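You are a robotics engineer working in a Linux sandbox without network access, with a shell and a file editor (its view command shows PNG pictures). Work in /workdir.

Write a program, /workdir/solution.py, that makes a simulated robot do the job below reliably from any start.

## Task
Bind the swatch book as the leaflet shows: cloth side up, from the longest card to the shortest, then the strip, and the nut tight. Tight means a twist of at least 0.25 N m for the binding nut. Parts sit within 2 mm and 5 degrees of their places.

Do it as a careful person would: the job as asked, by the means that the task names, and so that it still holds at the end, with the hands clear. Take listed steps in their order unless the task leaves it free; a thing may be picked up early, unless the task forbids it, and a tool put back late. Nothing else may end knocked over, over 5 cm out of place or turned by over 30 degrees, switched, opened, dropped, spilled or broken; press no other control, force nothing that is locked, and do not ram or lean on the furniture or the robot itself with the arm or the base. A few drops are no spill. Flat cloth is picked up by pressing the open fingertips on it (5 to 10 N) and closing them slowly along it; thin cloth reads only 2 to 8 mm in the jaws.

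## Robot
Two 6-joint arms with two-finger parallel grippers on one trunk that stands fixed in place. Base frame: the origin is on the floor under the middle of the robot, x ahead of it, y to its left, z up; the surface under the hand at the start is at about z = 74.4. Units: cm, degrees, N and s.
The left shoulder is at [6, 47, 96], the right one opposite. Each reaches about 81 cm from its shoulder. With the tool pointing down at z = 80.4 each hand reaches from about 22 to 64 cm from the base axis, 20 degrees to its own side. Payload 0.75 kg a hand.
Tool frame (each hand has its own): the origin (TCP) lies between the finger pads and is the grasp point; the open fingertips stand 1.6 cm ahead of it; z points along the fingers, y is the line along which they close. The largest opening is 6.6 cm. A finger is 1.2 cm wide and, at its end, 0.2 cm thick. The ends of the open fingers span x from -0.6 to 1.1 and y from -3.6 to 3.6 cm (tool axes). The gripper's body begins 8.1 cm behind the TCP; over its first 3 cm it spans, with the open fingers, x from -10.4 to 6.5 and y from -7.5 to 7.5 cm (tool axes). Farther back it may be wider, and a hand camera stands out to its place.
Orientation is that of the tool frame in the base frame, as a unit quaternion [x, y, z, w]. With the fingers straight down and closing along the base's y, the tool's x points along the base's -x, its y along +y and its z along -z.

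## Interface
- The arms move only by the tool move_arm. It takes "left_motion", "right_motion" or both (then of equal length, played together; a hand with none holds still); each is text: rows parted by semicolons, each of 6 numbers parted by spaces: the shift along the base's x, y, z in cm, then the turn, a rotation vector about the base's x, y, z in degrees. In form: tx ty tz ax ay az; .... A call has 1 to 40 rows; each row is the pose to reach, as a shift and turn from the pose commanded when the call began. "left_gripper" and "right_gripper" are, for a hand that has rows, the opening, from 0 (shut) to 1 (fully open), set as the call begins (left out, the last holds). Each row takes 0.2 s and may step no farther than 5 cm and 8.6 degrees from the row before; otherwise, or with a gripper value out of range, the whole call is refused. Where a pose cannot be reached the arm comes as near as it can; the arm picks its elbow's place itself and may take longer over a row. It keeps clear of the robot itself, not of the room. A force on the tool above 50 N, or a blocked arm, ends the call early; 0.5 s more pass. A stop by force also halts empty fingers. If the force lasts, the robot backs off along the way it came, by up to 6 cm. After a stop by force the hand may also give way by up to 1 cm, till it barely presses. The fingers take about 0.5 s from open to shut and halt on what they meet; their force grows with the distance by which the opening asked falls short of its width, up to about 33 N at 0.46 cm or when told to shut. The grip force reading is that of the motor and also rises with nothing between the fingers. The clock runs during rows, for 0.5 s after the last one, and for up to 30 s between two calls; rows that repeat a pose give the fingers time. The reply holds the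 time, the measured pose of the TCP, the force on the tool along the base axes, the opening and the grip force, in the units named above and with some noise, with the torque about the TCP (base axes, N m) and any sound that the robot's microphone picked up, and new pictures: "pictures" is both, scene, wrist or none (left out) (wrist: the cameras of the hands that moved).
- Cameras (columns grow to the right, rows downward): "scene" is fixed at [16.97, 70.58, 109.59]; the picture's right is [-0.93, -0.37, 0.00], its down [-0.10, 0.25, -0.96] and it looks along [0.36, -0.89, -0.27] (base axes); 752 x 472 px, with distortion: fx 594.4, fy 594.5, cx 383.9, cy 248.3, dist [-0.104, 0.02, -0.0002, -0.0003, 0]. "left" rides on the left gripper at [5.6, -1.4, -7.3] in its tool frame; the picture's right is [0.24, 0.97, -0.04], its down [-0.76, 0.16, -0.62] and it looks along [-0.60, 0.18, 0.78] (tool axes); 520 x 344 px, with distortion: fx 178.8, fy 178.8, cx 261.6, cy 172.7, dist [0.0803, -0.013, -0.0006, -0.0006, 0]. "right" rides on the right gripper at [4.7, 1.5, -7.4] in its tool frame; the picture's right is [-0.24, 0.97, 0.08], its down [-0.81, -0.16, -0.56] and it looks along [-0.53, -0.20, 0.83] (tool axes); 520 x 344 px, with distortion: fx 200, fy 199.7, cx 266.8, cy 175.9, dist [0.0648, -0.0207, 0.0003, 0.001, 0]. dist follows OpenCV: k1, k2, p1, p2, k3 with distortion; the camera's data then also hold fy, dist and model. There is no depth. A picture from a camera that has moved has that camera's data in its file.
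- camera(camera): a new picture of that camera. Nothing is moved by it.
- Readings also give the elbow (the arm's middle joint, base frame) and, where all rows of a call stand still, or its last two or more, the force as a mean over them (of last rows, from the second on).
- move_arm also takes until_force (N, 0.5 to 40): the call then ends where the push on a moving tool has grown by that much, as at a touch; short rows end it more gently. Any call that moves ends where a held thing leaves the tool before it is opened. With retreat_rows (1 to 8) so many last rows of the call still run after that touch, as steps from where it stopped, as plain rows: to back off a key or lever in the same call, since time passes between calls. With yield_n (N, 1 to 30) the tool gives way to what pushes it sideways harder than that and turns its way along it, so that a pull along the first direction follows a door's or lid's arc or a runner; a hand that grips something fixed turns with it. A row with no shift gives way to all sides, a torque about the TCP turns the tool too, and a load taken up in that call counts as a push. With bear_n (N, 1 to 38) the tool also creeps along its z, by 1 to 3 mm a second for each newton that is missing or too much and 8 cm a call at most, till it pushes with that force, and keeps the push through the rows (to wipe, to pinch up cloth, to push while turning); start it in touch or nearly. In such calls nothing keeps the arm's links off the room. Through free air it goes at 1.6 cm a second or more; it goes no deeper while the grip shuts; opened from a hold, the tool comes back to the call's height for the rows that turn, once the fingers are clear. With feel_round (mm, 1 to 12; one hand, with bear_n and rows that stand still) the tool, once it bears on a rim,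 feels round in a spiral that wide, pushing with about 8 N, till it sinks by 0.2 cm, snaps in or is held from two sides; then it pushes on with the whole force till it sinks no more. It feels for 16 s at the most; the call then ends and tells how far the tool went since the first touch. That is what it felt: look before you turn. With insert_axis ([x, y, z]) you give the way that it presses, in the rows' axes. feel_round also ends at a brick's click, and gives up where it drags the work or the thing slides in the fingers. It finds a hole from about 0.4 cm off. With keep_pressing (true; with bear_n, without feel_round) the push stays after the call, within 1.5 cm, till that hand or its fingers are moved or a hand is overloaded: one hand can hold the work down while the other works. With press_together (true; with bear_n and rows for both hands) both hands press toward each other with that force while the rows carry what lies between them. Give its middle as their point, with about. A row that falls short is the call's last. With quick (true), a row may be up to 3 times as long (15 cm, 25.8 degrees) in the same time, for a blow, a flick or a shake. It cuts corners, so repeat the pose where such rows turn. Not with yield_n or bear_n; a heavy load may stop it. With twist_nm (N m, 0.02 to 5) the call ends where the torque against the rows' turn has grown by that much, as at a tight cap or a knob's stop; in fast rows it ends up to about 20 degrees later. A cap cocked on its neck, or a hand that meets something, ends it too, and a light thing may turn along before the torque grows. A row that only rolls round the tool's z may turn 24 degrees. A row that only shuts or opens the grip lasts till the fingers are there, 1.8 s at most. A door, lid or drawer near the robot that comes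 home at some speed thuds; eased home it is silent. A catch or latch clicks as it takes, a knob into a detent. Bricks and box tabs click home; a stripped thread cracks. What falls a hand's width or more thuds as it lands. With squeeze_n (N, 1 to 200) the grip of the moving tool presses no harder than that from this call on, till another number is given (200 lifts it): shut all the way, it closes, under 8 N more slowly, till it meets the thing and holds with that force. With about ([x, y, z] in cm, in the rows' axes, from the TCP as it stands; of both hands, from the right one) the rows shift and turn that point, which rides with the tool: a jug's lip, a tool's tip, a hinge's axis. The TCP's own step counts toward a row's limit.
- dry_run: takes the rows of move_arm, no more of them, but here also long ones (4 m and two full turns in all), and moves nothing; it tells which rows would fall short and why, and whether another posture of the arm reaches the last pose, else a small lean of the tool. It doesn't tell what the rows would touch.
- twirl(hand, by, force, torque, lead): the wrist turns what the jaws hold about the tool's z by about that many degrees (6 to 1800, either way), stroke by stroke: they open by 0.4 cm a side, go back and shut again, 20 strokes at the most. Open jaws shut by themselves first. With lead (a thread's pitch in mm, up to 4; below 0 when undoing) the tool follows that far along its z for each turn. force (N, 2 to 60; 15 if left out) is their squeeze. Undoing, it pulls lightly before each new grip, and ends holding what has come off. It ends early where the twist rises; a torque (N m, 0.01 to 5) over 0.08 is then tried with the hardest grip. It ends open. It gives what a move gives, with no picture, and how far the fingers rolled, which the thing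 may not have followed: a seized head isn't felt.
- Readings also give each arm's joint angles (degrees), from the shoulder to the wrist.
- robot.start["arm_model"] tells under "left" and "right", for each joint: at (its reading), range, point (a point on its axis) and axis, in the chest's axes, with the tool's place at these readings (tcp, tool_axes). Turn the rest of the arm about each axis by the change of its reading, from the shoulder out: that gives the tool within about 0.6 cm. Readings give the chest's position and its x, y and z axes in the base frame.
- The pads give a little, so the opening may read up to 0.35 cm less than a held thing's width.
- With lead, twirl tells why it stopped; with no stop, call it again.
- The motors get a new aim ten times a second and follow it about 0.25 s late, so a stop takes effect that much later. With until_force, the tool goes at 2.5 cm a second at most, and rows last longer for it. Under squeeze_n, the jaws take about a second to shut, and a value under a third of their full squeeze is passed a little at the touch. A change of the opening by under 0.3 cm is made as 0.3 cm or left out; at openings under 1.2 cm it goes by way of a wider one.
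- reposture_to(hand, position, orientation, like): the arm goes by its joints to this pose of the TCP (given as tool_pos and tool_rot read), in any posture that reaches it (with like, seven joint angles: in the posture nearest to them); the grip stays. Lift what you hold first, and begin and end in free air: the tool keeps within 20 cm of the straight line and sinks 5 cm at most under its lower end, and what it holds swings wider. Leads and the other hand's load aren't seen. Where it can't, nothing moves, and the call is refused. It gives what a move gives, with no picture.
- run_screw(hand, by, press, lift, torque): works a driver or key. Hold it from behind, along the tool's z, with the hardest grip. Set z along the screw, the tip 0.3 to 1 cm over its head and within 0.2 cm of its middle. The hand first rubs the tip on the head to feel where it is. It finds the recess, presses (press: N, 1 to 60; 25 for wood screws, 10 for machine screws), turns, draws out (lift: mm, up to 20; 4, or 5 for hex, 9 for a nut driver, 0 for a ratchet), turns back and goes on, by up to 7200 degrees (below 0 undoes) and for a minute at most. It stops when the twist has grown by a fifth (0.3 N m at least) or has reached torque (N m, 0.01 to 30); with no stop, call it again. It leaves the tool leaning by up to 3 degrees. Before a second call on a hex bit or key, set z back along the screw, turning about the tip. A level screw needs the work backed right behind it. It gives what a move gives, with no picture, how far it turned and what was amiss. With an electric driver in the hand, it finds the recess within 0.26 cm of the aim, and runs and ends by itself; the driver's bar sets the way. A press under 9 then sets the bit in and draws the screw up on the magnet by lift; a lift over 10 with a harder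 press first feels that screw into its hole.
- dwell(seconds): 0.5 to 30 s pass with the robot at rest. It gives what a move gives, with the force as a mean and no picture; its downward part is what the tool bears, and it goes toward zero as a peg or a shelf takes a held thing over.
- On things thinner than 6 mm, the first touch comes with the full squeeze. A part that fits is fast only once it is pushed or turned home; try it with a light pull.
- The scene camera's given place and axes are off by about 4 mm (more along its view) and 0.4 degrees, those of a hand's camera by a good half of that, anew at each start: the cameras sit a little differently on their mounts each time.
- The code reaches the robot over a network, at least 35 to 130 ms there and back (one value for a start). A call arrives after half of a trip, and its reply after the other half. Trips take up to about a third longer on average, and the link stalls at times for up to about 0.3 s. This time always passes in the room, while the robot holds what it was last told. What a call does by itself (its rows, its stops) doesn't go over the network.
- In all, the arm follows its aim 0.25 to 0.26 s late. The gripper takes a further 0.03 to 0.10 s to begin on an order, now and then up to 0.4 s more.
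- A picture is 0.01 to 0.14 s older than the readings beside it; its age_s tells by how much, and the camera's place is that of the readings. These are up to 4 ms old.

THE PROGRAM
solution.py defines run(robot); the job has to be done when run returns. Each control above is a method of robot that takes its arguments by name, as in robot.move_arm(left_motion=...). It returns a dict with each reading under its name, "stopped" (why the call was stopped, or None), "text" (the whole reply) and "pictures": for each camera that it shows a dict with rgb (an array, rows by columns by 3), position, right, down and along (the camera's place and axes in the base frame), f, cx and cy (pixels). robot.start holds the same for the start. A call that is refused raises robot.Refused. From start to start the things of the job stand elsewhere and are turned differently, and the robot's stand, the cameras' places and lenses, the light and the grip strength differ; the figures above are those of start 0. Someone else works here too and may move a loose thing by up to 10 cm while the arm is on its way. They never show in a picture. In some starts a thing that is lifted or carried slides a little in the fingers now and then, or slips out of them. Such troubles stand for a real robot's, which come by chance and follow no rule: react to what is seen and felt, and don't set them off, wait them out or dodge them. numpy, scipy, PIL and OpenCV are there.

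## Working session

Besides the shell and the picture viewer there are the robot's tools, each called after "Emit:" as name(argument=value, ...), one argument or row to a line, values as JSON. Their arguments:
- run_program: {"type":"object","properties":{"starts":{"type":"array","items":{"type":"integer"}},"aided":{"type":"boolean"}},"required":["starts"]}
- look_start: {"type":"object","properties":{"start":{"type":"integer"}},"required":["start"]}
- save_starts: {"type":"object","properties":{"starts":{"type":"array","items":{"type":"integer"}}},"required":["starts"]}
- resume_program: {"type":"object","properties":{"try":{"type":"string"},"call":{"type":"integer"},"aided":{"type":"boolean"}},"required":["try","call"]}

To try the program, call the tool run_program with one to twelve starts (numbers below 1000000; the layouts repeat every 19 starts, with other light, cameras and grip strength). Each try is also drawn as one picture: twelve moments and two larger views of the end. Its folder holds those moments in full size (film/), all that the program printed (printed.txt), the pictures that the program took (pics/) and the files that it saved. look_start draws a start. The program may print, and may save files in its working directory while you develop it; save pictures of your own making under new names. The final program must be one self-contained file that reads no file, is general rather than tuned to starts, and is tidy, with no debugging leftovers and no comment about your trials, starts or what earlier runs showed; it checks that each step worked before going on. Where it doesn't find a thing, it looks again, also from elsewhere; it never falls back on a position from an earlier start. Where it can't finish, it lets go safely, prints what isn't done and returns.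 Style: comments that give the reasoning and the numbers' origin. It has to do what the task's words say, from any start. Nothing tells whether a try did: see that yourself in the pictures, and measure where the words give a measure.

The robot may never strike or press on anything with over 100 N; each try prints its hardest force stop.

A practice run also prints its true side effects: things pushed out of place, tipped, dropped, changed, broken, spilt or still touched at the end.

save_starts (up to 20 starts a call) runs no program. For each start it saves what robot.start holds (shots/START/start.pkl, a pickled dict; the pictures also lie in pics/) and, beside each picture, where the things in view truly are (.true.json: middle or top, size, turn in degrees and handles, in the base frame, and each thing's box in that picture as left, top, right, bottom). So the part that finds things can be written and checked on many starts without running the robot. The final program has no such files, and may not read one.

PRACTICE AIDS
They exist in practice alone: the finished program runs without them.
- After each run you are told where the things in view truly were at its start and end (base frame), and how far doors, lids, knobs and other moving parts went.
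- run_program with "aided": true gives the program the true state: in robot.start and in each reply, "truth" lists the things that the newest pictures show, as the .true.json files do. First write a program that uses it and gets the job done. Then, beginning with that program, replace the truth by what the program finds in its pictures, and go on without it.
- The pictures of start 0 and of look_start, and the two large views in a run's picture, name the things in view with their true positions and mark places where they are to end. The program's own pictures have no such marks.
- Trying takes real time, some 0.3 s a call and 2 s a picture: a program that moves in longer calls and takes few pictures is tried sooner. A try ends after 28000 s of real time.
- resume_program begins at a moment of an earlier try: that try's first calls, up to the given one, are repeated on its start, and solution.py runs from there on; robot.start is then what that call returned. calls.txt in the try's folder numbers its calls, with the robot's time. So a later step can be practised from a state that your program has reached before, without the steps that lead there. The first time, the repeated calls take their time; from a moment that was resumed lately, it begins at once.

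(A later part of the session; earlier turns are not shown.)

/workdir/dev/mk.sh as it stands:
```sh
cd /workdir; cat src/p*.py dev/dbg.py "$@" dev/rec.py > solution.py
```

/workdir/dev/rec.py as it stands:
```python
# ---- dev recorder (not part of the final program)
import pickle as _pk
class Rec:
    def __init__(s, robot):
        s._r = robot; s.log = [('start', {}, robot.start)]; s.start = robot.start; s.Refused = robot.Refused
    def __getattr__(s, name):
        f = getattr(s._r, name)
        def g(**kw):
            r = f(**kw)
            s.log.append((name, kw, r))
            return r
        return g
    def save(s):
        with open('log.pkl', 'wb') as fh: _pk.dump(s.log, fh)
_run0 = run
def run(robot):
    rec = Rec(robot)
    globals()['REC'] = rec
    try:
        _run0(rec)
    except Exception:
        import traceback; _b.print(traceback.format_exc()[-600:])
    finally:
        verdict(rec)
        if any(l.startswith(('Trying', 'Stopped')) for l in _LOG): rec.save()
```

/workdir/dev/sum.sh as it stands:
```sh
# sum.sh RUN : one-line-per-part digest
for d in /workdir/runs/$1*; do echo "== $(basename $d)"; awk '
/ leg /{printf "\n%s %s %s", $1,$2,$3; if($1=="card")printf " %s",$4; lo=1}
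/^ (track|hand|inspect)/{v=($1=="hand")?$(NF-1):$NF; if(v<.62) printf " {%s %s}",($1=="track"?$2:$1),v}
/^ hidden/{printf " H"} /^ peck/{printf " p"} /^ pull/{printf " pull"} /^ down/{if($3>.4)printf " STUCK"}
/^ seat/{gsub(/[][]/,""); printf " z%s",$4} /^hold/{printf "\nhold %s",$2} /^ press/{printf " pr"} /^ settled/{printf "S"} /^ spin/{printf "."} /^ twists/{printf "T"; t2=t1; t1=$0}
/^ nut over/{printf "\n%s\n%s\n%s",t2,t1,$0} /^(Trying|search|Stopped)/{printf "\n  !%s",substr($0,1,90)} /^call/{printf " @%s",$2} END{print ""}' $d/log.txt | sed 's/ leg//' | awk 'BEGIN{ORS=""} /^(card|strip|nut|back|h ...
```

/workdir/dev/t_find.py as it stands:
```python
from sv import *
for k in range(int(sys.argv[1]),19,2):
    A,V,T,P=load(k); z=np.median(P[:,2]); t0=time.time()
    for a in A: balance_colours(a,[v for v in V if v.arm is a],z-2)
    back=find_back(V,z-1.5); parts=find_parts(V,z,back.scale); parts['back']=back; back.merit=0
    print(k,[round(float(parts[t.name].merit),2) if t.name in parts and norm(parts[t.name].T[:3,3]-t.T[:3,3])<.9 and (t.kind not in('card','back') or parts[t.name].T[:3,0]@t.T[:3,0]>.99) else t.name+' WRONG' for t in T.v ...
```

```bash
cd /workdir && sed -n 331,620p src/p7.py
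```

```text
    def inspect(self, part):
        """Measure the book and a part just put on it. Two pictures 5 cm apart give the heights."""
        arm, back = self.arm, self.back
        if part.kind == 'nut':
            self.travel(arm, at(z=5) @ self.round_nut(arm, part, 0) @ at(-3), opening=OPENING)
        views = [arm.look()]
        arm.move(at(-2, 4.5 * arm.side, 1) @ arm.tool)
        views.append(arm.look())
        tilt = .01 if part.kind == 'nut' else .1
        T, share = refit(part, part.T, views, [.3, .3, .3, tilt, tilt, tilt])
        print('  inspect %.2f' % share)  #DBG
        if share < FOUND:
            raise Lost(part)
        part.T = T
        for view in views:
            view.hide(part.corners(), 3)
        T, share = refit(back, back.T, views, [.3, .3, .1, .004, .004, .05])
        snap(part.name + ' seat', views[0], [part, back])  #DBG
        if share < FOUND:
            raise Lost(back)
        back.T = level(T)
        compare(self, part)  #DBG

    def get_clear(self, part):
        """Free the hand: what it holds is left on the post if it is over the tip, and else put on the table."""
        arm, back = self.arm, self.back
        arm.grip(None)
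        if part.held is not None:
            part.T = arm.tool @ part.held
            threaded = self.on_post(part) and self.above(part, seats(part, back)[0]) < -.2
            if threaded or arm.width < .15:
                part.held = None
        if part.held is None:
            arm.grip(max(arm.width + .9, 2))
        self.rise(arm, 10)
        # A stop leaves the aims uncertain.
        for each in self.arms:
            each.reposture(each.reading)
        if part.held is not None:
            self.put_down(part)

    def put_down(self, part):
        """Lay a held part on a near and roomy place."""
        others = self.others(part)
        places = self.table.places(part, others)
        tools = places @ inv(part.held)
        costs = (self.arm.strain(tools) + self.table.crowding(tools, others)
                 + tightness(self.table.clearance(part, places, others)) + norm(places[:, :3, 3] - part.T[:3, 3]) / 30)
        self.lay(part, places[costs.argmin()])

    def take(self, part, place=None):
        """Plan a part's way to the post or to a place, and pick it up for the first leg of that way.

        Returns where on the table that leg ends, if it does, and else the number of the seat to make for.
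        """
        others = self.others(part)
        routes = Routes(part, others, self.arms, self.table)
        ending = ending_costs(routes, self.back) if place is None else routes.effort(place[None], [])
        cost, arm, G, via, goal = routes.best(ending, others)
        print(part.name, 'leg %.1f' % cost, arm.name, six(G @ FLIP), via is not None and six(via), 'call', len(self.robot.log))  #DBG
        if cost > UNREACHABLE:
            raise Failed('the %s is out of reach' % part.name)
        self.use(arm)
        self.pick(part, G)
        return via, goal

    def shift_book(self, place):
        """One leg of the back's way to its work place. Tells whether it is there."""
        via, _ = self.take(self.back, place)
        self.lift(self.back)
        self.lay(self.back, place if via is None else via)
        return via is None

    def tip_over(self, nut):
        """Turn a fallen nut toward upright and see how it lies then. The hand leans only on the spot."""
        nut.T = max(faces(nut, nut.T), key=lambda T: T[:3, 2] @ nut.T[:3, 2])
        arm, G, over, T = righting(nut, self.others(nut), self.arms, self.table)
        self.use(arm)
        self.pick(nut, G)
        self.lift(nut)
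        self.travel(arm, at(z=8) @ over)
        self.lay(nut, T)
        self.search(nut)

    def add(self, part):
        """One leg of a part's way onto the book. Tells whether it is seated."""
        if part.kind == 'nut' and fallen(part.T):
            self.tip_over(part)
            return False
        if self.on_post(part) and self.seated(part):
            return True
        via, goal = self.take(part)
        if self.on_post(part):  # it hangs there askew and needs only to be lowered
            seat = min(seats(part, self.back), key=lambda T: norm(rotvec(inv(self.back.T @ T) @ part.T)))
        else:
            self.lift(part)
            if via is not None:
                self.lay(part, via)
                return False
            seat = seats(part, self.back)[goal]
            self.thread(part, seat)
        if part.kind == 'nut':
            part.T = self.arm.tool @ part.held
        else:
            self.lower(part, seat)
            part.T = self.back.T @ at(0, 0, self.back.stack + part.thick, yaw_of(seat))
        self.let_go(part)
        self.inspect(part)
        return self.seated(part)

    def persist(self, part, step):
        """Repeat a step till it tells that it is through. After a mishap, find again whatever may have moved."""
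        mishap = False
        for _ in range(12):
            try:
                if mishap:
                    self.get_clear(part)
                    self.search(part)
                    mishap = False
                if step(part):
                    return
            except (Failed, self.robot.Refused) as error:
                print('Trying again:', error)
                tell(self.robot, 'swatch', 'binding'); print('call', len(self.robot.log))  #DBG
                mishap = True
        self.get_clear(part)
        raise Hopeless('the %s could not be dealt with' % part.name)

    # The nut

    def hold_book(self, helper):
        """Press the shut fingertips on the book's tail so that it can't turn with the nut."""
        options, costs = holds(self.back, self.back.T[None], helper, self.other(helper), self.table)
        H = options[costs.argmin()]
        print('hold %.1f' % costs.min(), six(H @ FLIP))  #DBG
        self.use(helper)
        self.travel(helper, at(z=4) @ self.back.T @ H, opening=0)
        self.track(self.back, helper.look())
        helper.settle(at(z=1) @ self.back.T @ H, (.2, .2, .2))
        for z in np.arange(-.4, -2, -.3):
            goal = at(z=z) @ self.back.T @ H
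            helper.move(goal, step=.3, learn=False)
            print('  press', z, helper.tool[:3, 3] - goal[:3, 3], helper.reply[helper.name + '_force'])  #DBG
            if helper.reply[helper.name + '_force'][2] > HOLD_FORCE:
                break
        # The table would be 0.7 cm lower.
        if not -.25 < (helper.tool - self.back.T @ H)[2, 3] < .8:
            raise Failed('the holding hand did not meet the book')

    def stroke_starts(self, arm, nut):
        """The rolls at which long and short strokes begin. Both keep the motor block away from the holding hand."""
        step = 15 * DEG
        rolls, long, short = np.arange(-11, 12) * step, round(LONG / step), round(SHORT / step)
        q = arm.joints_for(self.back.T @ at(z=nut.height) @ grasp(nut))
        tools = np.array([arm.true_pose(np.r_[q[:5], roll]) for roll in rolls])
        apart = norm(apply(tools, HAND)[:, :, None] - apply(self.other(arm).tool, HAND)).min((1, 2))
        merit = apart - self.table.crowding(tools, [])
        i = np.argmax([merit[i:i + long + 1].min() for i in range(len(rolls) - long)])
        # A tight nut rolls out between pads that slip, unless that way lies along the book, where it is held.
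        across = np.abs(tools[:, :3, 1] @ self.back.T[:3, 0])
        j = np.argmax([min(*merit[min(i, j):max(i + long, j + short) + 1], 6) - 5 * across[j + short // 2]
                       for j in range(len(rolls) - short)])
        print('  rolls', rolls[[i, j]] / DEG, merit.round(), '%.2f' % across[j + 1])  #DBG
        return rolls[i], rolls[j]

    def round_nut(self, arm, nut, roll):
        """The tool's pose with the fingers round the nut and the wrist at this roll."""
        T = self.back.T @ at(z=nut.height)
        return T @ grasp(nut, turn=arm.joints_for(T @ grasp(nut))[5] - roll)

    def grip_nut(self, arm, nut, roll):
        """Roll the open hand back, see that the book is still held, and take the nut with the hardest grip."""
        helper = self.other(arm)
        arm.roll(roll - arm.q[5])
        view = arm.look()
        view.hide(np.r_[apply(helper.tool, HAND), fingertips(helper.tool, 0)], 3)
        self.track(self.back, view)
        print('  holder', apply(inv(self.back.T) @ helper.tool, [PAD, 0, TIP]))  #DBG
        if abs(apply(inv(self.back.T) @ helper.tool, [PAD, 0, TIP])[1]) > HALF * self.back.scale - .2:
            raise Failed('the book slides from under the holding hand')
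        # Strokes about one fixed axis centre a loose nut by themselves; a hand that followed it would walk the book
        # away. A snug nut is taken anew each time, with the middle of the pads.
        goal = self.round_nut(arm, nut, roll) @ at(-PAD / 2 * self.snug)
        nut.T = self.back.T @ at(z=nut.height); print('  off', apply(inv(goal), arm.tool[:3, 3]), six(self.back.T)[[0, 1, 5]]); (self.snug or not self.frictions) and snap('stroke', view, [self.back])  #DBG
        if np.any(np.abs(apply(inv(goal), arm.tool[:3, 3])) > (.15 if self.snug else .45, .45, .25)):
            arm.settle(goal, (.12, .12, .12), 4)
            arm.relax()
            print('  settled', apply(inv(goal), arm.tool[:3, 3])); compare(self, nut)  #DBG
        arm.grip(0, 2, squeeze_n=200)
        if abs(arm.width - span(nut, FLIP)[0]) > .45:
            raise Failed('the fingers missed the nut')

    def spin(self, arm, nut):
        """A long stroke. Near the strip it goes by quarters. Returns the twist beyond the wrist's own friction."""
        steps = 1 if nut.height > self.back.stack + .4 else 4
        for _ in range(steps):
            self.frictions.append(arm.roll(LONG / steps))
            nut.height = max(nut.height - PITCH * LONG / steps / (2 * np.pi), self.back.stack)
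            twist = self.frictions[-1] - np.median(self.frictions)
            if twist > SNUG:
                break
        print('  spin', np.array(self.frictions[-steps:]) - np.median(self.frictions), '%.2f' % np.median(self.frictions), arm.width)  #DBG
        return twist

    def wrench(self, arm):
        """A short stroke. Slipping pads catch and let go by turns, so its twist is that of its two best readings."""
        twists = [0]
        for _ in range(6):
            twists.append(arm.roll(SHORT / 6) - np.median(self.frictions))
            twist = np.mean(sorted(twists)[-2:])
            if twist >= FIRM:
                break
        print('  twists', np.array(twists[1:]), arm.width, nut_angle(self.robot))  #DBG
        self.twists.append(twist)
        return twist

    def run_down(self, arm, nut):
        """Turn the nut clockwise, stroke by stroke, till it is tight."""
        (long, short), opening = self.stroke_starts(arm, nut), span(nut, FLIP)[1]
        arm.roll(long - arm.q[5])
        self.travel(arm, at(z=2.5) @ self.round_nut(arm, nut, long), opening=opening)
        # The thread has room for about 7 turns. The limits allow for several times the strokes that those take.
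        while len(self.frictions) < 100 and len(self.twists) < 16:
            self.grip_nut(arm, nut, short if self.snug else long)
            self.snug = (self.wrench(arm) if self.snug else self.spin(arm, nut)) > SNUG
            arm.grip(opening, 1 + self.snug)
            if sum(twist >= FIRM for twist in self.twists) >= 2:
                return
            if sum(twist >= SNUG for twist in self.twists) >= 6:
                break
        # The pads slip before the nut is firm. Brisk strokes get a little more out of its flats.
        for _ in range(4):
            self.grip_nut(arm, nut, short)
            arm.roll(SHORT)
            print('  twists brisk', arm.width, nut_angle(self.robot))  #DBG
            arm.grip(opening, 2)
        if sum(twist >= TIGHT for twist in self.twists) < 2:
            raise Hopeless('the nut does not get tight')

    def tighten(self, back):
        """Screw the nut down while the other hand holds the book. Tells whether it is seen to sit on the strip."""
        nut = back.layers[-1]
        arm = min(self.arms, key=lambda a: screwing_cost(back, back.T[None], a, self.other(a), self.table)[0])
        try:
            self.hold_book(self.other(arm))
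            self.run_down(arm, nut)
        finally:
            arm.grip(span(nut, FLIP)[1])
            self.park(arm)
            self.use(arm)
        nut.T = back.T @ at(z=nut.height)
        self.inspect(nut)
        print('  nut over strip %.2f' % (nut.T[2, 3] - back.T[2, 3] - back.stack))  #DBG
        return self.on_post(nut) and nut.T[2, 3] < back.T[2, 3] + back.stack + .4

    def run(self):
        self.set_up()
        back = self.back
        place = work_place(back, self.others(back), self.arms, self.table)
        if not np.allclose(place, back.T):
            self.persist(back, lambda _: self.shift_book(place))
        for name in ORDER:
            part = self.loose[name]
            part.height = part.thick + ((POST_HEIGHT - CATCH) * back.scale if name == 'nut' else back.stack)
            self.persist(part, self.add)
            back.layers.append(self.loose.pop(name))
            self.undone.remove(name)
        self.persist(back, self.tighten)

    def withdraw(self):
        """Put down whatever is still held and take both hands away."""
        for part in self.others(None):
            if part.held is not None:
                with suppress(Failed, self.robot.Refused):
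                    self.get_clear(part)
        for arm in (self.arm, self.other(self.arm)):
            with suppress(Failed, self.robot.Refused):
                self.park(arm)


def run(robot):
    job = Job(robot)
    try:
        job.run()
        print('The swatch book is bound.')
    except Exception as error:  # whatever it was, the hands must still let go safely
        if not isinstance(error, (Hopeless, Failed, robot.Refused)): import traceback; print(traceback.format_exc())  #DBG
        print('Stopped: %s. Not done: %s.' % (error, ', '.join(job.undone)))
    job.withdraw()
```

```bash
cd /workdir && sh dev/mk.sh && tail -5 solution.py && (cd dev && timeout 560 python3 t_find.py 0 2>&1 | tail -15) & (cd /workdir/dev && timeout 560 python3 t_find.py 1 2>&1 | tail -15); wait
```

```text
    except Exception:
        import traceback; _b.print(traceback.format_exc()[-600:])
    finally:
        verdict(rec)
        if any(l.startswith(('Trying', 'Stopped')) for l in _LOG): rec.save()
4 [0.0, 0.99, 0.97, 1.08, 1.1, 0.98, 1.17, 0.9, 0.95] 11s
back [(0.29, np.float64(1.06))]
6 [0.0, 0.97, 0.9, 0.98, 0.99, 1.14, 1.17, 0.95, 0.9] 11s
back [(0.23, np.float64(0.961))]
8 [0.0, 1.14, 1.03, 1.05, 1.1, 0.98, 1.25, 0.97, 0.86] 11s
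back [(0.23, np.float64(0.986))]
10 [0.0, 1.02, 0.93, 0.97, 1.08, 0.87, 1.16, 0.92, 0.79] 10s
back [(0.24, np.float64(0.973))]
12 [0.0, 1.05, 0.7, 0.83, 1.02, 0.87, 1.18, 0.89, 0.83] 11s
back [(0.19, np.float64(1.053))]
14 [0.0, 0.91, 0.82, 1.06, 0.98, 0.99, 1.1, 0.93, 0.88] 11s
back [(0.31, np.float64(0.945))]
16 [0.0, 1.06, 0.87, 1.09, 1.12, 0.99, 1.25, 0.86, 0.82] 14s
back [(0.15, np.float64(1.06))]
18 [0.0, 1.02, 0.92, 0.97, 1.02, 1.01, 1.19, 0.95, 0.89] 10s
3 [0.0, 1.08, 0.79, 1.09, 1.07, 0.87, 1.2, 0.85, 0.81] 9s
back [(0.32, np.float64(1.064))]
5 [0.0, 1.01, 1.09, 1.14, 1.09, 0.95, 1.23, 0.94, 0.87] 11s
back [(0.19, np.float64(1.018))]
7 [0.0, 0.97, 0.89, 0.99, 1.06, 0.66, 1.17, 0.81, 0.76] 10s
back [(0.22, np.float64(0.926))]
9 [0.0, 1.15, 0.94, 1.1, 1.13, 1.15, 1.21, 0.93, 0.82] 16s
back [(0.3, np.float64(1.051))]
11 [0.0, 1.15, 1.0, 1.08, 1.13, 1.05, 1.22, 0.89, 0.88] 21s
back [(0.15, np.float64(0.928))]
13 [0.0, 0.89, 0.88, 0.79, 0.98, 0.85, 1.19, 0.93, 0.93] 10s
back [(0.23, np.float64(0.929))]
15 [0.0, 0.99, 0.88, 1.1, 1.13, 0.69, 1.2, 0.91, 0.87] 13s
back [(0.18, np.float64(1.067))]
17 [0.0, 1.15, 0.97, 0.92, 1.18, 0.85, 1.27, 0.86, 0.87] 11s
```

```bash
cd /workdir && cat dev/t_find.py && ls runs | tail -5 && grep -c "" solution.py && grep -n "tip it\|x2" solution.py | head; cat dev/dbg.py dev/rec.py
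```

```text
from sv import *
for k in range(int(sys.argv[1]),19,2):
    A,V,T,P=load(k); z=np.median(P[:,2]); t0=time.time()
    for a in A: balance_colours(a,[v for v in V if v.arm is a],z-2)
    back=find_back(V,z-1.5); parts=find_parts(V,z,back.scale); parts['back']=back; back.merit=0
    print(k,[round(float(parts[t.name].merit),2) if t.name in parts and norm(parts[t.name].T[:3,3]-t.T[:3,3])<.9 and (t.kind not in('card','back') or parts[t.name].T[:3,0]@t.T[:3,0]>.99) else t.name+' WRONG' for t in T.values()],'%.0fs'%(time.time()-t0))
036_start5
037_start11
037_start15
037_start2
037_start5
1959
np.set_printoptions(precision=2, suppress=True, linewidth=200)
_N=[0]
def snap(tag,view,parts=(),S=2):
    im=cv2.resize(view.rgb,None,fx=S,fy=S,interpolation=cv2.INTER_CUBIC)
    for p in parts:
        X=apply(p.T,p.edges(apply(inv(p.T),view.eye))[:,:3]); uv=view.project(X)
        for u,ok in zip(((uv+.5)*S).astype(int),view.sees(X)):
            if 0<=u[0]<im.shape[1] and 0<=u[1]<im.shape[0]: im[u[1],u[0]]=(0,255,0) if ok else (255,0,255)
    _N[0]+=1; cv2.putText(im,'%d %s'%(_N[0],tag),(5,im.shape[0]-10),0,.9,(255,255,0),2); cv2.imwrite('d%03d.jpg'%_N[0],im[...,::-1],[1,93])
def six(T): return np.r_[T[:3,3],rotvec(T)/DEG]
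def truth_parts(T):
    out={}; LEN=dict(green=16.5,cream=14.5,red=12.5,grey=10.5,purple=8.5,black=6.5)
    s=[t['size'][1]/18.4 for t in T if t['name']=='swatch book back'][0]
    for t in T:
        k=t['name'].split()[0]; c=t['centre']; M=at(*c,(t['yaw']+90)*DEG)
        if t['name']=='swatch book back': out['back']=Part('back',s,M@at(s*7.3,0,-1.7*s),18.4)
        elif k in LEN and 'swatch' in t['name']: out[k]=Part('card',s,M@at(s*(LEN[k]/2-1.3),0,.15),LEN[k])
        elif t['name']=='binding strip': out['strip']=Part('strip',s,M@at(0,0,.4*s),2.6)
        elif t['name']=='binding nut': out['nut']=Part('nut',s,M@at(0,0,.7*s),2.5)
    return out
def tell(robot,*names):
    for n,kw,r in robot.log[::-1]:
        if r.get('truth'):
            print('   truth',[(t['name'][:11],t['centre'],t['yaw'],t['tilt']) for t in r['truth'] if any(k in t['name'] for k in names)]); return

import builtins as _b, re as _re
_LOG=[]
def print(*a):
    t=_re.sub(' +',' ',' '.join(str(x) for x in a)); _LOG.append(t)
    if 'REC' in globals(): open('log.txt','a').write(t+'\n')
    else: _b.print(*a)
    if t.startswith('call') and sum(l.startswith('Trying') for l in _LOG)>=globals().get('ABORT',6): raise RuntimeError('dev abort')
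def nut_angle(robot):
    for n,kw,r in robot.log[::-1]:
        T={t['name']:t for t in r.get('truth',[])} if r['pictures'] else {}
        if 'binding nut' in T and 'swatch book back' in T: return 'angle before %d'%((T['swatch book back']['yaw']-T['binding nut']['yaw'])%360)
def verdict(rec):
    T={}
    for n,kw,r in rec.log:
        for t in r.get('truth',[]): T[t['name']]=t
    o=''
    if T:
        P=truth_parts(list(T.values())); b=P.pop('back'); h=0
        for k in ('green','cream','red','grey','purple','black','strip','nut'):
            h+=P[k].thick; d=(inv(b.T)@P[k].T)[:3,3]-[0,0,h]
            if norm(d)>.25: o+=' %s OFF %s'%(k,d.round(1) if norm(d)<3 else '')
    _b.print('VERDICT',o or 'ok',[l[14:60] for l in _LOG if l.startswith('Trying')][:5],[l[:110] for l in _LOG if l.startswith(('Stopped','The swatch'))])

def compare(job,part):
    T={t['name']:t for n,kw,r in job.robot.log for t in r.get('truth',[])}
    if not T: return
    P={p.name:p for p in truth_parts(list(T.values())).values()}
    print('   true',(inv(P['back'].T)@P[part.name].T)[:3,3],'seen',(inv(job.back.T)@part.T)[:3,3],'book',(job.back.T-P['back'].T)[:3,3])
# ---- dev recorder (not part of the final program)
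import pickle as _pk
class Rec:
    def __init__(s, robot):
        s._r = robot; s.log = [('start', {}, robot.start)]; s.start = robot.start; s.Refused = robot.Refused
    def __getattr__(s, name):
        f = getattr(s._r, name)
        def g(**kw):
            r = f(**kw)
            s.log.append((name, kw, r))
            return r
        return g
    def save(s):
        with open('log.pkl', 'wb') as fh: _pk.dump(s.log, fh)
_run0 = run
def run(robot):
    rec = Rec(robot)
    globals()['REC'] = rec
    try:
        _run0(rec)
    except Exception:
        import traceback; _b.print(traceback.format_exc()[-600:])
    finally:
        verdict(rec)
        if any(l.startswith(('Trying', 'Stopped')) for l in _LOG): rec.save()
```

Emit:
run_program(
  starts=[74,75,76,77,78,79],
  aided=true,
)

```text
start 74: the program ran to its end; ended at 859 s after 589 calls; force stops 0; side effects: none; picture: runs/038_start74/film.png
truly, at the start (base frame, cm): swatch book back middle [49.6, 4.2, 76.2], turned -87.0 degrees; green satin swatch middle [57.1, 24.0, 75.8], turned -97.0 degrees; cream cotton swatch middle [43.5, -6.4, 75.8], turned 85.0 degrees; red satin swatch middle [59.4, 15.3, 75.8], turned 91.0 degrees; grey wool swatch middle [43.5, 15.2, 75.8], turned 86.0 degrees; purple lining swatch middle [58.2, -9.0, 75.8], turned 86.0 degrees; black crepe swatch middle [41.4, 24.1, 75.8], turned 76.0 degrees; binding strip middle [51.4, -17.3, 76.0], turned -117.0 degrees; binding nut middle [55.3, -23.6, 74.7], turned 46.0 degrees; card rest middle [48.9, -11.5, 74.8], turned -101.0 degrees; card rest middle [51.7, 19.4, 74.8], turned -89.0 degrees; orange tray middle [47.0, -33.7, 75.3], turned -136.0 degrees; nozzle slider middle [40.5, 44.0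, 75.2], turned -47.0 degrees; puffer bulb middle [58.7, 39.6, 76.7], turned -40.0 degrees
truly, at the end (base frame, cm): swatch book back middle [42.0, 3.2, 76.2], turned 98.0 degrees; green satin swatch middle [41.7, 3.2, 74.6], turned 98.0 degrees; cream cotton swatch middle [40.6, 3.0, 74.9], turned 98.0 degrees; red satin swatch middle [39.6, 2.8, 75.2], turned 98.0 degrees; grey wool swatch middle [38.5, 2.7, 75.6], turned 98.0 degrees; purple lining swatch middle [37.4, 2.5, 75.9], turned 98.0 degrees; black crepe swatch middle [36.3, 2.3, 76.2], turned 97.0 degrees; binding strip middle [34.3, 2.1, 76.8], turned 98.0 degrees; binding nut middle [34.3, 2.1, 77.9], turned 142.0 degrees; tension nut middle [31.8, -51.2, 74.7], turned -129.0 degrees; nozzle slider middle [40.5, 44.0, 75.2], turned -47.0 degrees; orange tray middle [47.0, -33.7, 75.3], turned -136.0 degrees; card rest middle [51.7, 19.4, 74.8], turned -89.0 degrees; jar lid middle [54.8, 45.3, 75.1], turned -147.0 degrees; card rest middle [49.0, -11.8, 74.8], turned -100.0 degrees; puffer bulb middle [58.7, 39.6, 76.7], turned -40.0 degrees
VERDICT ok [] ['The swatch book is bound.']

start 75: the program ran to its end; ended at 1742 s after 1180 calls; force stops 0; side effects: none; picture: runs/038_start75/film.png
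truly, at the start (base frame, cm): swatch book back middle [32.5, -0.9, 75.3], turned 87.0 degrees; green satin swatch middle [48.5, -18.1, 75.0], turned 86.0 degrees; cream cotton swatch middle [29.3, 20.6, 75.0], turned 95.0 degrees; red satin swatch middle [50.0, -27.6, 75.0], turned 81.0 degrees; grey wool swatch middle [34.3, -25.7, 75.0], turned 80.0 degrees; purple lining swatch middle [45.6, 21.4, 75.0], turned -92.0 degrees; black crepe swatch middle [32.7, -17.0, 75.0], turned -103.0 degrees; binding strip middle [43.0, 12.8, 75.3], turned -84.0 degrees; binding nut middle [51.8, 5.0, 73.9], turned 95.0 degrees; card rest middle [42.8, -22.2, 74.0], turned -94.0 degrees; card rest middle [36.7, 16.5, 74.0], turned -84.0 degrees; orange tray middle [34.9, -43.5, 74.3], turned -104.0 degrees; jar lid middle [40.6, 34.0, 74.3], turned -130.0 degrees; nozzle slider middle [28.7, 38.6, 74.5], turned -43.0 degrees; leaflet middle [70.5, 1.8, 87.0], turned -87.0 degrees; chalk jar middle [36.2, 44.3, 75.6], turned -64.0 degrees
truly, at the end (base frame, cm): swatch book back middle [31.2, -4.5, 75.3], turned 105.0 degrees; green satin swatch middle [30.9, -4.7, 73.8], turned 104.0 degrees; cream cotton swatch middle [29.9, -5.0, 74.1], turned 104.0 degrees; red satin swatch middle [28.8, -5.2, 74.4], turned 104.0 degrees; grey wool swatch middle [27.8, -5.5, 74.8], turned 104.0 degrees; purple lining swatch middle [26.8, -5.8, 75.1], turned 104.0 degrees; black crepe swatch middle [25.7, -6.0, 75.4], turned 105.0 degrees; binding strip middle [23.8, -6.5, 76.0], turned 105.0 degrees; binding nut middle [23.7, -6.5, 77.1], turned 110.0 degrees; nozzle slider middle [28.7, 38.6, 74.5], turned -43.0 degrees; orange tray middle [34.9, -43.5, 74.3], turned -104.0 degrees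; jar lid middle [40.6, 34.0, 74.3], turned -130.0 degrees; puffer bulb middle [42.9, 45.3, 76.0], turned -37.0 degrees; card rest middle [36.7, 16.5, 74.0], turned -84.0 degrees; card rest middle [42.8, -22.2, 74.0], turned -94.0 degrees; tension nut middle [26.2, -59.5, 73.9], turned -145.0 degrees
VERDICT ok ['the fingers did not get down beside the card 1', 'stopped in row 5 (left hand): the held thing l', 'the nut did not go onto the post', 'the nut did not go onto the post', 'stopped in row 6 (right hand): the held thing '] ['The swatch book is bound.']

start 76: the program ran to its end; ended at 1182 s after 801 calls; force stops 0; side effects: none; picture: runs/038_start76/film.png
truly, at the start (base frame, cm): swatch book back middle [48.1, -1.4, 76.6], turned -94.0 degrees; green satin swatch middle [55.0, -11.3, 76.3], turned -87.0 degrees; cream cotton swatch middle [43.7, 16.6, 76.3], turned 85.0 degrees; red satin swatch middle [57.8, -19.5, 76.3], turned 102.0 degrees; grey wool swatch middle [43.6, -19.8, 76.3], turned -87.0 degrees; purple lining swatch middle [58.8, 16.5, 76.3], turned -73.0 degrees; black crepe swatch middle [41.1, -11.3, 76.3], turned 97.0 degrees; binding strip middle [55.3, 7.7, 76.5], turned -88.0 degrees; binding nut middle [45.9, -27.9, 75.1], turned -15.0 degrees; card rest middle [50.0, 11.9, 75.3], turned -88.0 degrees; card rest middle [50.6, -15.6, 75.3], turned -87.0 degrees; orange tray middle [56.3, -37.5, 75.7], turned -29.0 degrees; jar lid middle [52.8, 33.7, 75.6], turned -106.0 degrees; nozzle slider middle [39.9, 43.7, 75.8], turned -78.0 degrees
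truly, at the end (base frame, cm): swatch book back middle [46.4, 0.7, 76.6], turned 79.0 degrees; green satin swatch middle [46.1, 0.8, 75.1], turned 79.0 degrees; cream cotton swatch middle [45.1, 1.0, 75.4], turned 80.0 degrees; red satin swatch middle [44.1, 1.2, 75.7], turned 80.0 degrees; grey wool swatch middle [43.1, 1.3, 76.0], turned 79.0 degrees; purple lining swatch middle [42.0, 1.5, 76.3], turned 79.0 degrees; black crepe swatch middle [41.0, 1.7, 76.6], turned 78.0 degrees; binding strip middle [39.1, 2.1, 77.2], turned -102.0 degrees; binding nut middle [39.0, 2.1, 78.3], turned 21.0 degrees; nozzle slider middle [39.9, 43.7, 75.8], turned -78.0 degrees; chalk jar middle [48.2, 48.1, 76.9], turned -133.0 degrees; jar lid middle [52.8, 33.7, 75.6], turned -106.0 degrees; puffer bulb middle [53.6, 43.9, 77.4], turned -92.0 degrees; card rest middle [50.6, -15.6, 75.3], turned -87.0 degrees; orange tray middle [56.3, -37.5, 75.7], turned -29.0 degrees; hem marker foot middle [43.9, 60.2, 77.0], turned -88.0 degrees
VERDICT ok ['stopped in row 5 (right hand): the held thing '] ['The swatch book is bound.']

start 77: the program ran to its end; ended at 853 s after 632 calls; force stops 0; side effects: none; picture: runs/038_start77/film.png
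truly, at the start (base frame, cm): swatch book back middle [37.5, -3.2, 75.7], turned 109.0 degrees; green satin swatch middle [49.1, 22.1, 75.5], turned 98.0 degrees; cream cotton swatch middle [39.9, -18.1, 75.5], turned 98.0 degrees; red satin swatch middle [51.3, 14.2, 75.5], turned 98.0 degrees; grey wool swatch middle [35.5, 13.6, 75.5], turned 79.0 degrees; purple lining swatch middle [55.0, -16.1, 75.5], turned 103.0 degrees; black crepe swatch middle [33.3, 22.1, 75.5], turned 76.0 degrees; binding strip middle [51.5, -25.6, 75.7], turned -118.0 degrees; binding nut middle [46.0, -21.3, 74.8], turned 179.0 degrees; card rest middle [47.0, -21.5, 74.5], turned -82.0 degrees; card rest middle [43.8, 17.8, 74.5], turned -89.0 degrees; orange tray middle [45.3, -41.8, 74.8], turned -45.0 degrees; jar lid middle [46.4, 34.8, 74.8], turned -78.0 degrees; nozzle slider middle [33.0, 38.7, 74.9], turned -111.0 degrees; puffer bulb middle [57.2, 36.4, 76.4], turned -124.0 degrees; chalk jar middle [44.0, 47.1, 76.0], turned -59.0 degrees
truly, at the end (base frame, cm): swatch book back middle [37.6, -3.0, 75.6], turned 103.0 degrees; green satin swatch middle [37.4, -3.3, 74.2], turned 102.0 degrees; cream cotton swatch middle [36.4, -3.4, 74.5], turned 102.0 degrees; red satin swatch middle [35.4, -3.6, 74.8], turned 102.0 degrees; grey wool swatch middle [34.5, -3.8, 75.1], turned 102.0 degrees; purple lining swatch middle [33.5, -3.9, 75.4], turned 102.0 degrees; black crepe swatch middle [32.5, -4.2, 75.7], turned 102.0 degrees; binding strip middle [30.7, -4.6, 76.2], turned -78.0 degrees; binding nut middle [30.7, -4.6, 77.3], turned -39.0 degrees; nozzle slider middle [33.0, 38.7, 74.9], turned -111.0 degrees; jar lid middle [46.4, 34.8, 74.8], turned -78.0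 degrees; orange tray middle [45.3, -41.8, 74.8], turned -45.0 degrees; chalk jar middle [44.0, 47.1, 76.0], turned -59.0 degrees; card rest middle [43.8, 17.8, 74.5], turned -89.0 degrees; tension nut middle [29.9, -59.3, 74.4], turned -140.0 degrees; card rest middle [46.9, -21.5, 74.5], turned -82.0 degrees
VERDICT ok [] ['The swatch book is bound.']

start 78: the program ran to its end; ended at 1062 s after 721 calls; force stops 0; side effects: none; picture: runs/038_start78/film.png
truly, at the start (base frame, cm): swatch book back middle [47.7, 6.1, 75.8], turned -104.0 degrees; green satin swatch middle [47.1, 30.4, 75.6], turned 86.0 degrees; cream cotton swatch middle [34.3, -0.5, 75.6], turned -118.0 degrees; red satin swatch middle [48.5, 21.4, 75.6], turned -94.0 degrees; grey wool swatch middle [33.6, 22.6, 75.6], turned -91.0 degrees; purple lining swatch middle [48.6, -5.8, 75.6], turned 53.0 degrees; black crepe swatch middle [32.5, 31.9, 75.6], turned 94.0 degrees; binding strip middle [39.7, -11.6, 75.9], turned 0.0 degrees; binding nut middle [52.0, -18.3, 74.5], turned 145.0 degrees; card rest middle [41.6, 26.6, 74.6], turned -94.0 degrees; puffer bulb middle [54.4, 44.6, 76.8], turned -69.0 degrees; jar lid middle [44.6, 47.4, 75.0], turned -113.0 degrees; card rest middle [38.4, -7.3, 74.6], turned -110.0 degrees; chalk jar middle [48.8, 52.7, 76.3], turned -89.0 degrees; nozzle slider middle [37.4, 56.3, 75.2], turned -57.0 degrees; orange tray middle [36.4, -32.8, 75.1], turned -84.0 degrees
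truly, at the end (base frame, cm): swatch book back middle [41.5, 6.9, 75.8], turned 69.0 degrees; green satin swatch middle [41.3, 7.2, 74.4], turned 70.0 degrees; cream cotton swatch middle [40.3, 7.4, 74.7], turned 70.0 degrees; red satin swatch middle [39.4, 7.8, 75.0], turned 70.0 degrees; grey wool swatch middle [38.5, 8.1, 75.3], turned 70.0 degrees; purple lining swatch middle [37.6, 8.4, 75.6], turned 69.0 degrees; black crepe swatch middle [36.7, 8.7, 75.9], turned 69.0 degrees; binding strip middle [34.9, 9.4, 76.4], turned 69.0 degrees; binding nut middle [34.9, 9.4, 77.5], turned 8.0 degrees; tension nut middle [23.2, -46.4, 74.5], turned -94.0 degrees; orange tray middle [36.4, -32.8, 75.1], turned -84.0 degrees; card rest middle [41.6, 26.6, 74.6], turned -94.0 degrees; jar lid middle [44.6, 47.4, 75.0], turned -113.0 degrees; bobbin winder middle [37.5, -56.5, 78.7], turned -48.0 degrees; chalk jar middle [48.8, 52.7, 76.3], turned -89.0 degrees; card rest middle [38.4, -7.2, 74.6], turned -110.0 degrees
VERDICT ok ['the card 5 did not go onto the post'] ['The swatch book is bound.']

start 79: the program ran to its end; ended at 1115 s after 771 calls; force stops 0; side effects: none; picture: runs/038_start79/film.png
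truly, at the start (base frame, cm): swatch book back middle [51.6, 4.0, 75.2], turned -92.0 degrees; green satin swatch middle [57.8, 23.4, 74.8], turned -114.0 degrees; cream cotton swatch middle [40.3, -10.6, 74.8], turned 79.0 degrees; red satin swatch middle [58.0, 14.0, 74.8], turned -112.0 degrees; grey wool swatch middle [43.3, 17.5, 74.8], turned 88.0 degrees; purple lining swatch middle [56.4, -11.9, 74.8], turned -90.0 degrees; black crepe swatch middle [43.5, 26.6, 74.8], turned 84.0 degrees; binding strip middle [50.2, -20.7, 75.0], turned 81.0 degrees; binding nut middle [36.6, -18.5, 75.4], turned 123.0 degrees; card rest middle [46.5, -15.5, 73.8], turned -96.0 degrees; card rest middle [51.9, 20.2, 73.8], turned -104.0 degrees; orange tray middle [37.8, -38.9, 74.3], turned -95.0 degrees; jar lid middle [57.0, 36.4, 74.2], turned -57.0 degrees; tension nut middle [33.0, -49.4, 73.8], turned -134.0 degrees
truly, at the end (base frame, cm): swatch book back middle [41.9, 3.5, 75.2], turned 127.0 degrees; green satin swatch middle [41.7, 3.2, 73.7], turned 127.0 degrees; cream cotton swatch middle [40.9, 2.5, 74.0], turned 126.0 degrees; red satin swatch middle [40.1, 2.0, 74.3], turned 126.0 degrees; grey wool swatch middle [39.2, 1.3, 74.6], turned 126.0 degrees; purple lining swatch middle [38.4, 0.7, 74.9], turned 127.0 degrees; black crepe swatch middle [37.6, 0.1, 75.2], turned 127.0 degrees; binding strip middle [35.9, -1.1, 75.8], turned 127.0 degrees; binding nut middle [35.9, -1.1, 76.9], turned 5.0 degrees; orange tray middle [37.8, -38.9, 74.3], turned -95.0 degrees; tension nut middle [33.0, -49.4, 73.8], turned -134.0 degrees; card rest middle [46.5, -15.5, 73.8], turned -96.0 degrees; card rest middle [51.9, 20.3, 73.8], turned -104.0 degrees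; chalk jar middle [54.5, 44.1, 75.4], turned -90.0 degrees; jar lid middle [57.0, 36.4, 74.2], turned -57.0 degrees; bobbin winder middle [49.1, -60.1, 78.2], turned -129.0 degrees
VERDICT ok ['stopped in row 6 (left hand): the held thing l'] ['The swatch book is bound.']
```

```bash
cd /workdir; sh dev/sum.sh 038 | cut -c1-900
```

```text
== 038_start74
 | back 3.9 | card 1 1.8 p z0.06 | card 2 0.0 {hand 0.54} p p z0.12 | card 3 0.3 {hand 0.60} p p z0.04 | card 4 0.0 p z0.05 | card 5 3.8 {hand 0.59} {hand 0.58} p p z0.02 | card 6 0.0 p z0.09 | strip 0.0 p z-0.03 | nut 0.0 p pull z0.66 | hold 0.3 pr pr pr pr pr prS. {back 0.61}S. {back 0.58}. {back 0.47}. {back 0.52}. {back 0.55}. {back 0.50}. {back 0.58}S. {back 0.53}. {back 0.55}. {back 0.58}. {back 0.51}. {back 0.52}S. {back 0.56}. {back 0.47}. {back 0.55}. {back 0.53}S. {back 0.55}STTST {back 0.56}STSTSTTSTSTT
 twists brisk 2.52 angle before 314
 twists brisk 2.52 angle before 317
 nut over strip 0.17
== 038_start75
 | back 0.0 | card 1 0.0
  !Trying again: the fingers did not get down beside the card 1 @83 | card 1 4.7 | card 1 0.0 {hand 0.60} p z0.08 | card 2 3.1 p p H p p H z0.01 | card 3 0.0 {hand 0.59} p p z0.11 | card 4 0.0 p z0.12 | card 5 0.0 p z0.06 | card 6 0.0 p z0.09 | strip 0.0 p z-0.09 z-0.09 | strip 2.0 {strip 0.52} {strip 0.50} z0.17 | nut 5.5 {nut 0.55}
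  !Trying again: stopped in row 5 (left hand): the held thing left the tool; the commanded po @450
  !search nut [52.4 5.15 74.56 0. 0. -0.03] 0.90 | nut 5.8 | nut 0.1 p p pull p p pull p p pull p p pull p p pull p pull p p pull p p pull
  !Trying again: the nut did not go onto the post @661 | nut 0.0 p {hand 0.59} pull p {hand 0.57} pull p p {hand 0.51} pull p pull p pull p {hand 0.60} pull p pull p {hand 0.60} pull
  !Trying again: the nut did not go onto the post @835 {hand 0.60} | nut 0.0
  !Trying again: stopped in row 6 (right hand): the held thing left the tool; the commanded p @915
  !search nut [ 43.13 -10.98 74.65 0. 0. 0. ] 0.90 | nut 0.0 {hand 0.59} p p {hand 0.59} pull z0.47 | hold 0.1 pr pr pr pr prS. {back 0.60}.. {back 0.60}. {back 0.57}... {back 0.57}.S. {back 0.54}. {back 0.61}.. {back 0.56}. {back 0.51}.. {back 0.55}...STSTT
 twists [0.24 0.31 0.31 0.41 0.37] 2.5 angle before 332
 twists [0.44 0.36] 2.54 angle before 348
 nut over strip -0.05
== 038_start76
 | back 7.6 | back 0.0 | card 1 5.0 {hand 0.39} | card 1 0.0
  !Trying again: stopped in row 5 (right hand): the held thing left the tool; the commanded p @135
  !search card 1 [ 42.33 -35.07 74.79 0. 0. 107.77] 0.86 | card 1 0.0 p z0.07 | card 2 0.4 p p STUCK z0.06 | card 3 0.0 p z0.08 | card 4 0.0 p p z0.1 | card 5 5.1 | card 5 0.7 p p z0.11 | card 6 0.0 p p z0.15 | strip 2.8 p p z0.33 | nut 0.0 {hand 0.52} p p pull z0.59 | hold 7.0 pr pr pr pr pr prS.S..S..S.S.......S....S..S..S.STTTTTSTTSTSTT
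 twists brisk 2.46 angle before 57
 twists brisk 2.46 angle before 57
 nut over strip -0.26
== 038_start77
 | card 1 0.2 p p z0.1 | card 2 0.0 p z0.13 | card 3 0.2 {hand 0.61} {hand 0.54} p p z0.07 | card 4 0.1 p p z0.02 | card 5 0.0 p p p p p p z0.14 | card 6 0.1 p p p z0.13 | strip 0.0 p z0.24 | nut 0.0 p p pull z0.56 | hold 0.4 pr pr pr pr prS.........S.........S....STTTSTTSTTTTT
 twists brisk 2.33 angle before 139
 twists brisk 2.29 angle before 141
 nut over strip -0.26
== 038_start78
 | back 1.3 | card 1 0.0 p p z0.11 | card 2 0.6 p p z0.21 | card 3 0.0 {hand 0.59} p z0.17 | card 4 0.0 p z0.06 | card 5 5.1 p p p p p p p p p p p p p p p p
  !Trying again: the card 5 did not go onto the post @298 | card 5 0.0 p p z0.12 | card 6 0.0 p p z0.06 | strip 3.1 p p z0.05 | nut 5.5 | nut 0.0 p p pull z0.53 | hold 0.5 pr pr pr pr pr prS...S.......S.........S..STSTT
 twists [0.37 0.39 0.36 0.43] 2.27 angle before 34
 twists [0.44 0.4 ] 2.32 angle before 53
 nut over strip -0.17
== 038_start79
 | back 5.2 H H | card 1 6.2 | card 1 0.0 p {back 0.58} p p z0.1 | card 2 0.0 p p z0.11 | card 3 5.2 | card 3 0.0 p p {hand 0.61} STUCK {hand 0.60} z0.08 | card 4 0.0
  !Trying again: stopped in row 6 (left hand): the held thing left the tool; the commanded po @252
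  !search card 4 [ 39.15 17.75 74.72 0. 0. 177.91] 0.81 | card 4 0.0 {back 0.61} p {back 0.61} z0.19 | card 5 4.7 | card 5 0.0 p p p p p p z0.08 | card 6 0.0 {hand 0.58} p p STUCK STUCK z0.15 | strip 0.0 {hand 0.61} p p z0.18 | nut 0.0 {hand 0.61} {hand 0.51} {hand 0.59} p pull {hand 0.57} p pull z0.51 | hold 0.1 pr pr prS...........S.......STTTTTTTTTT
 twists brisk 2.45 angle before 122
 twists brisk 2.45 angle before 122
 nut over strip -0.12
```

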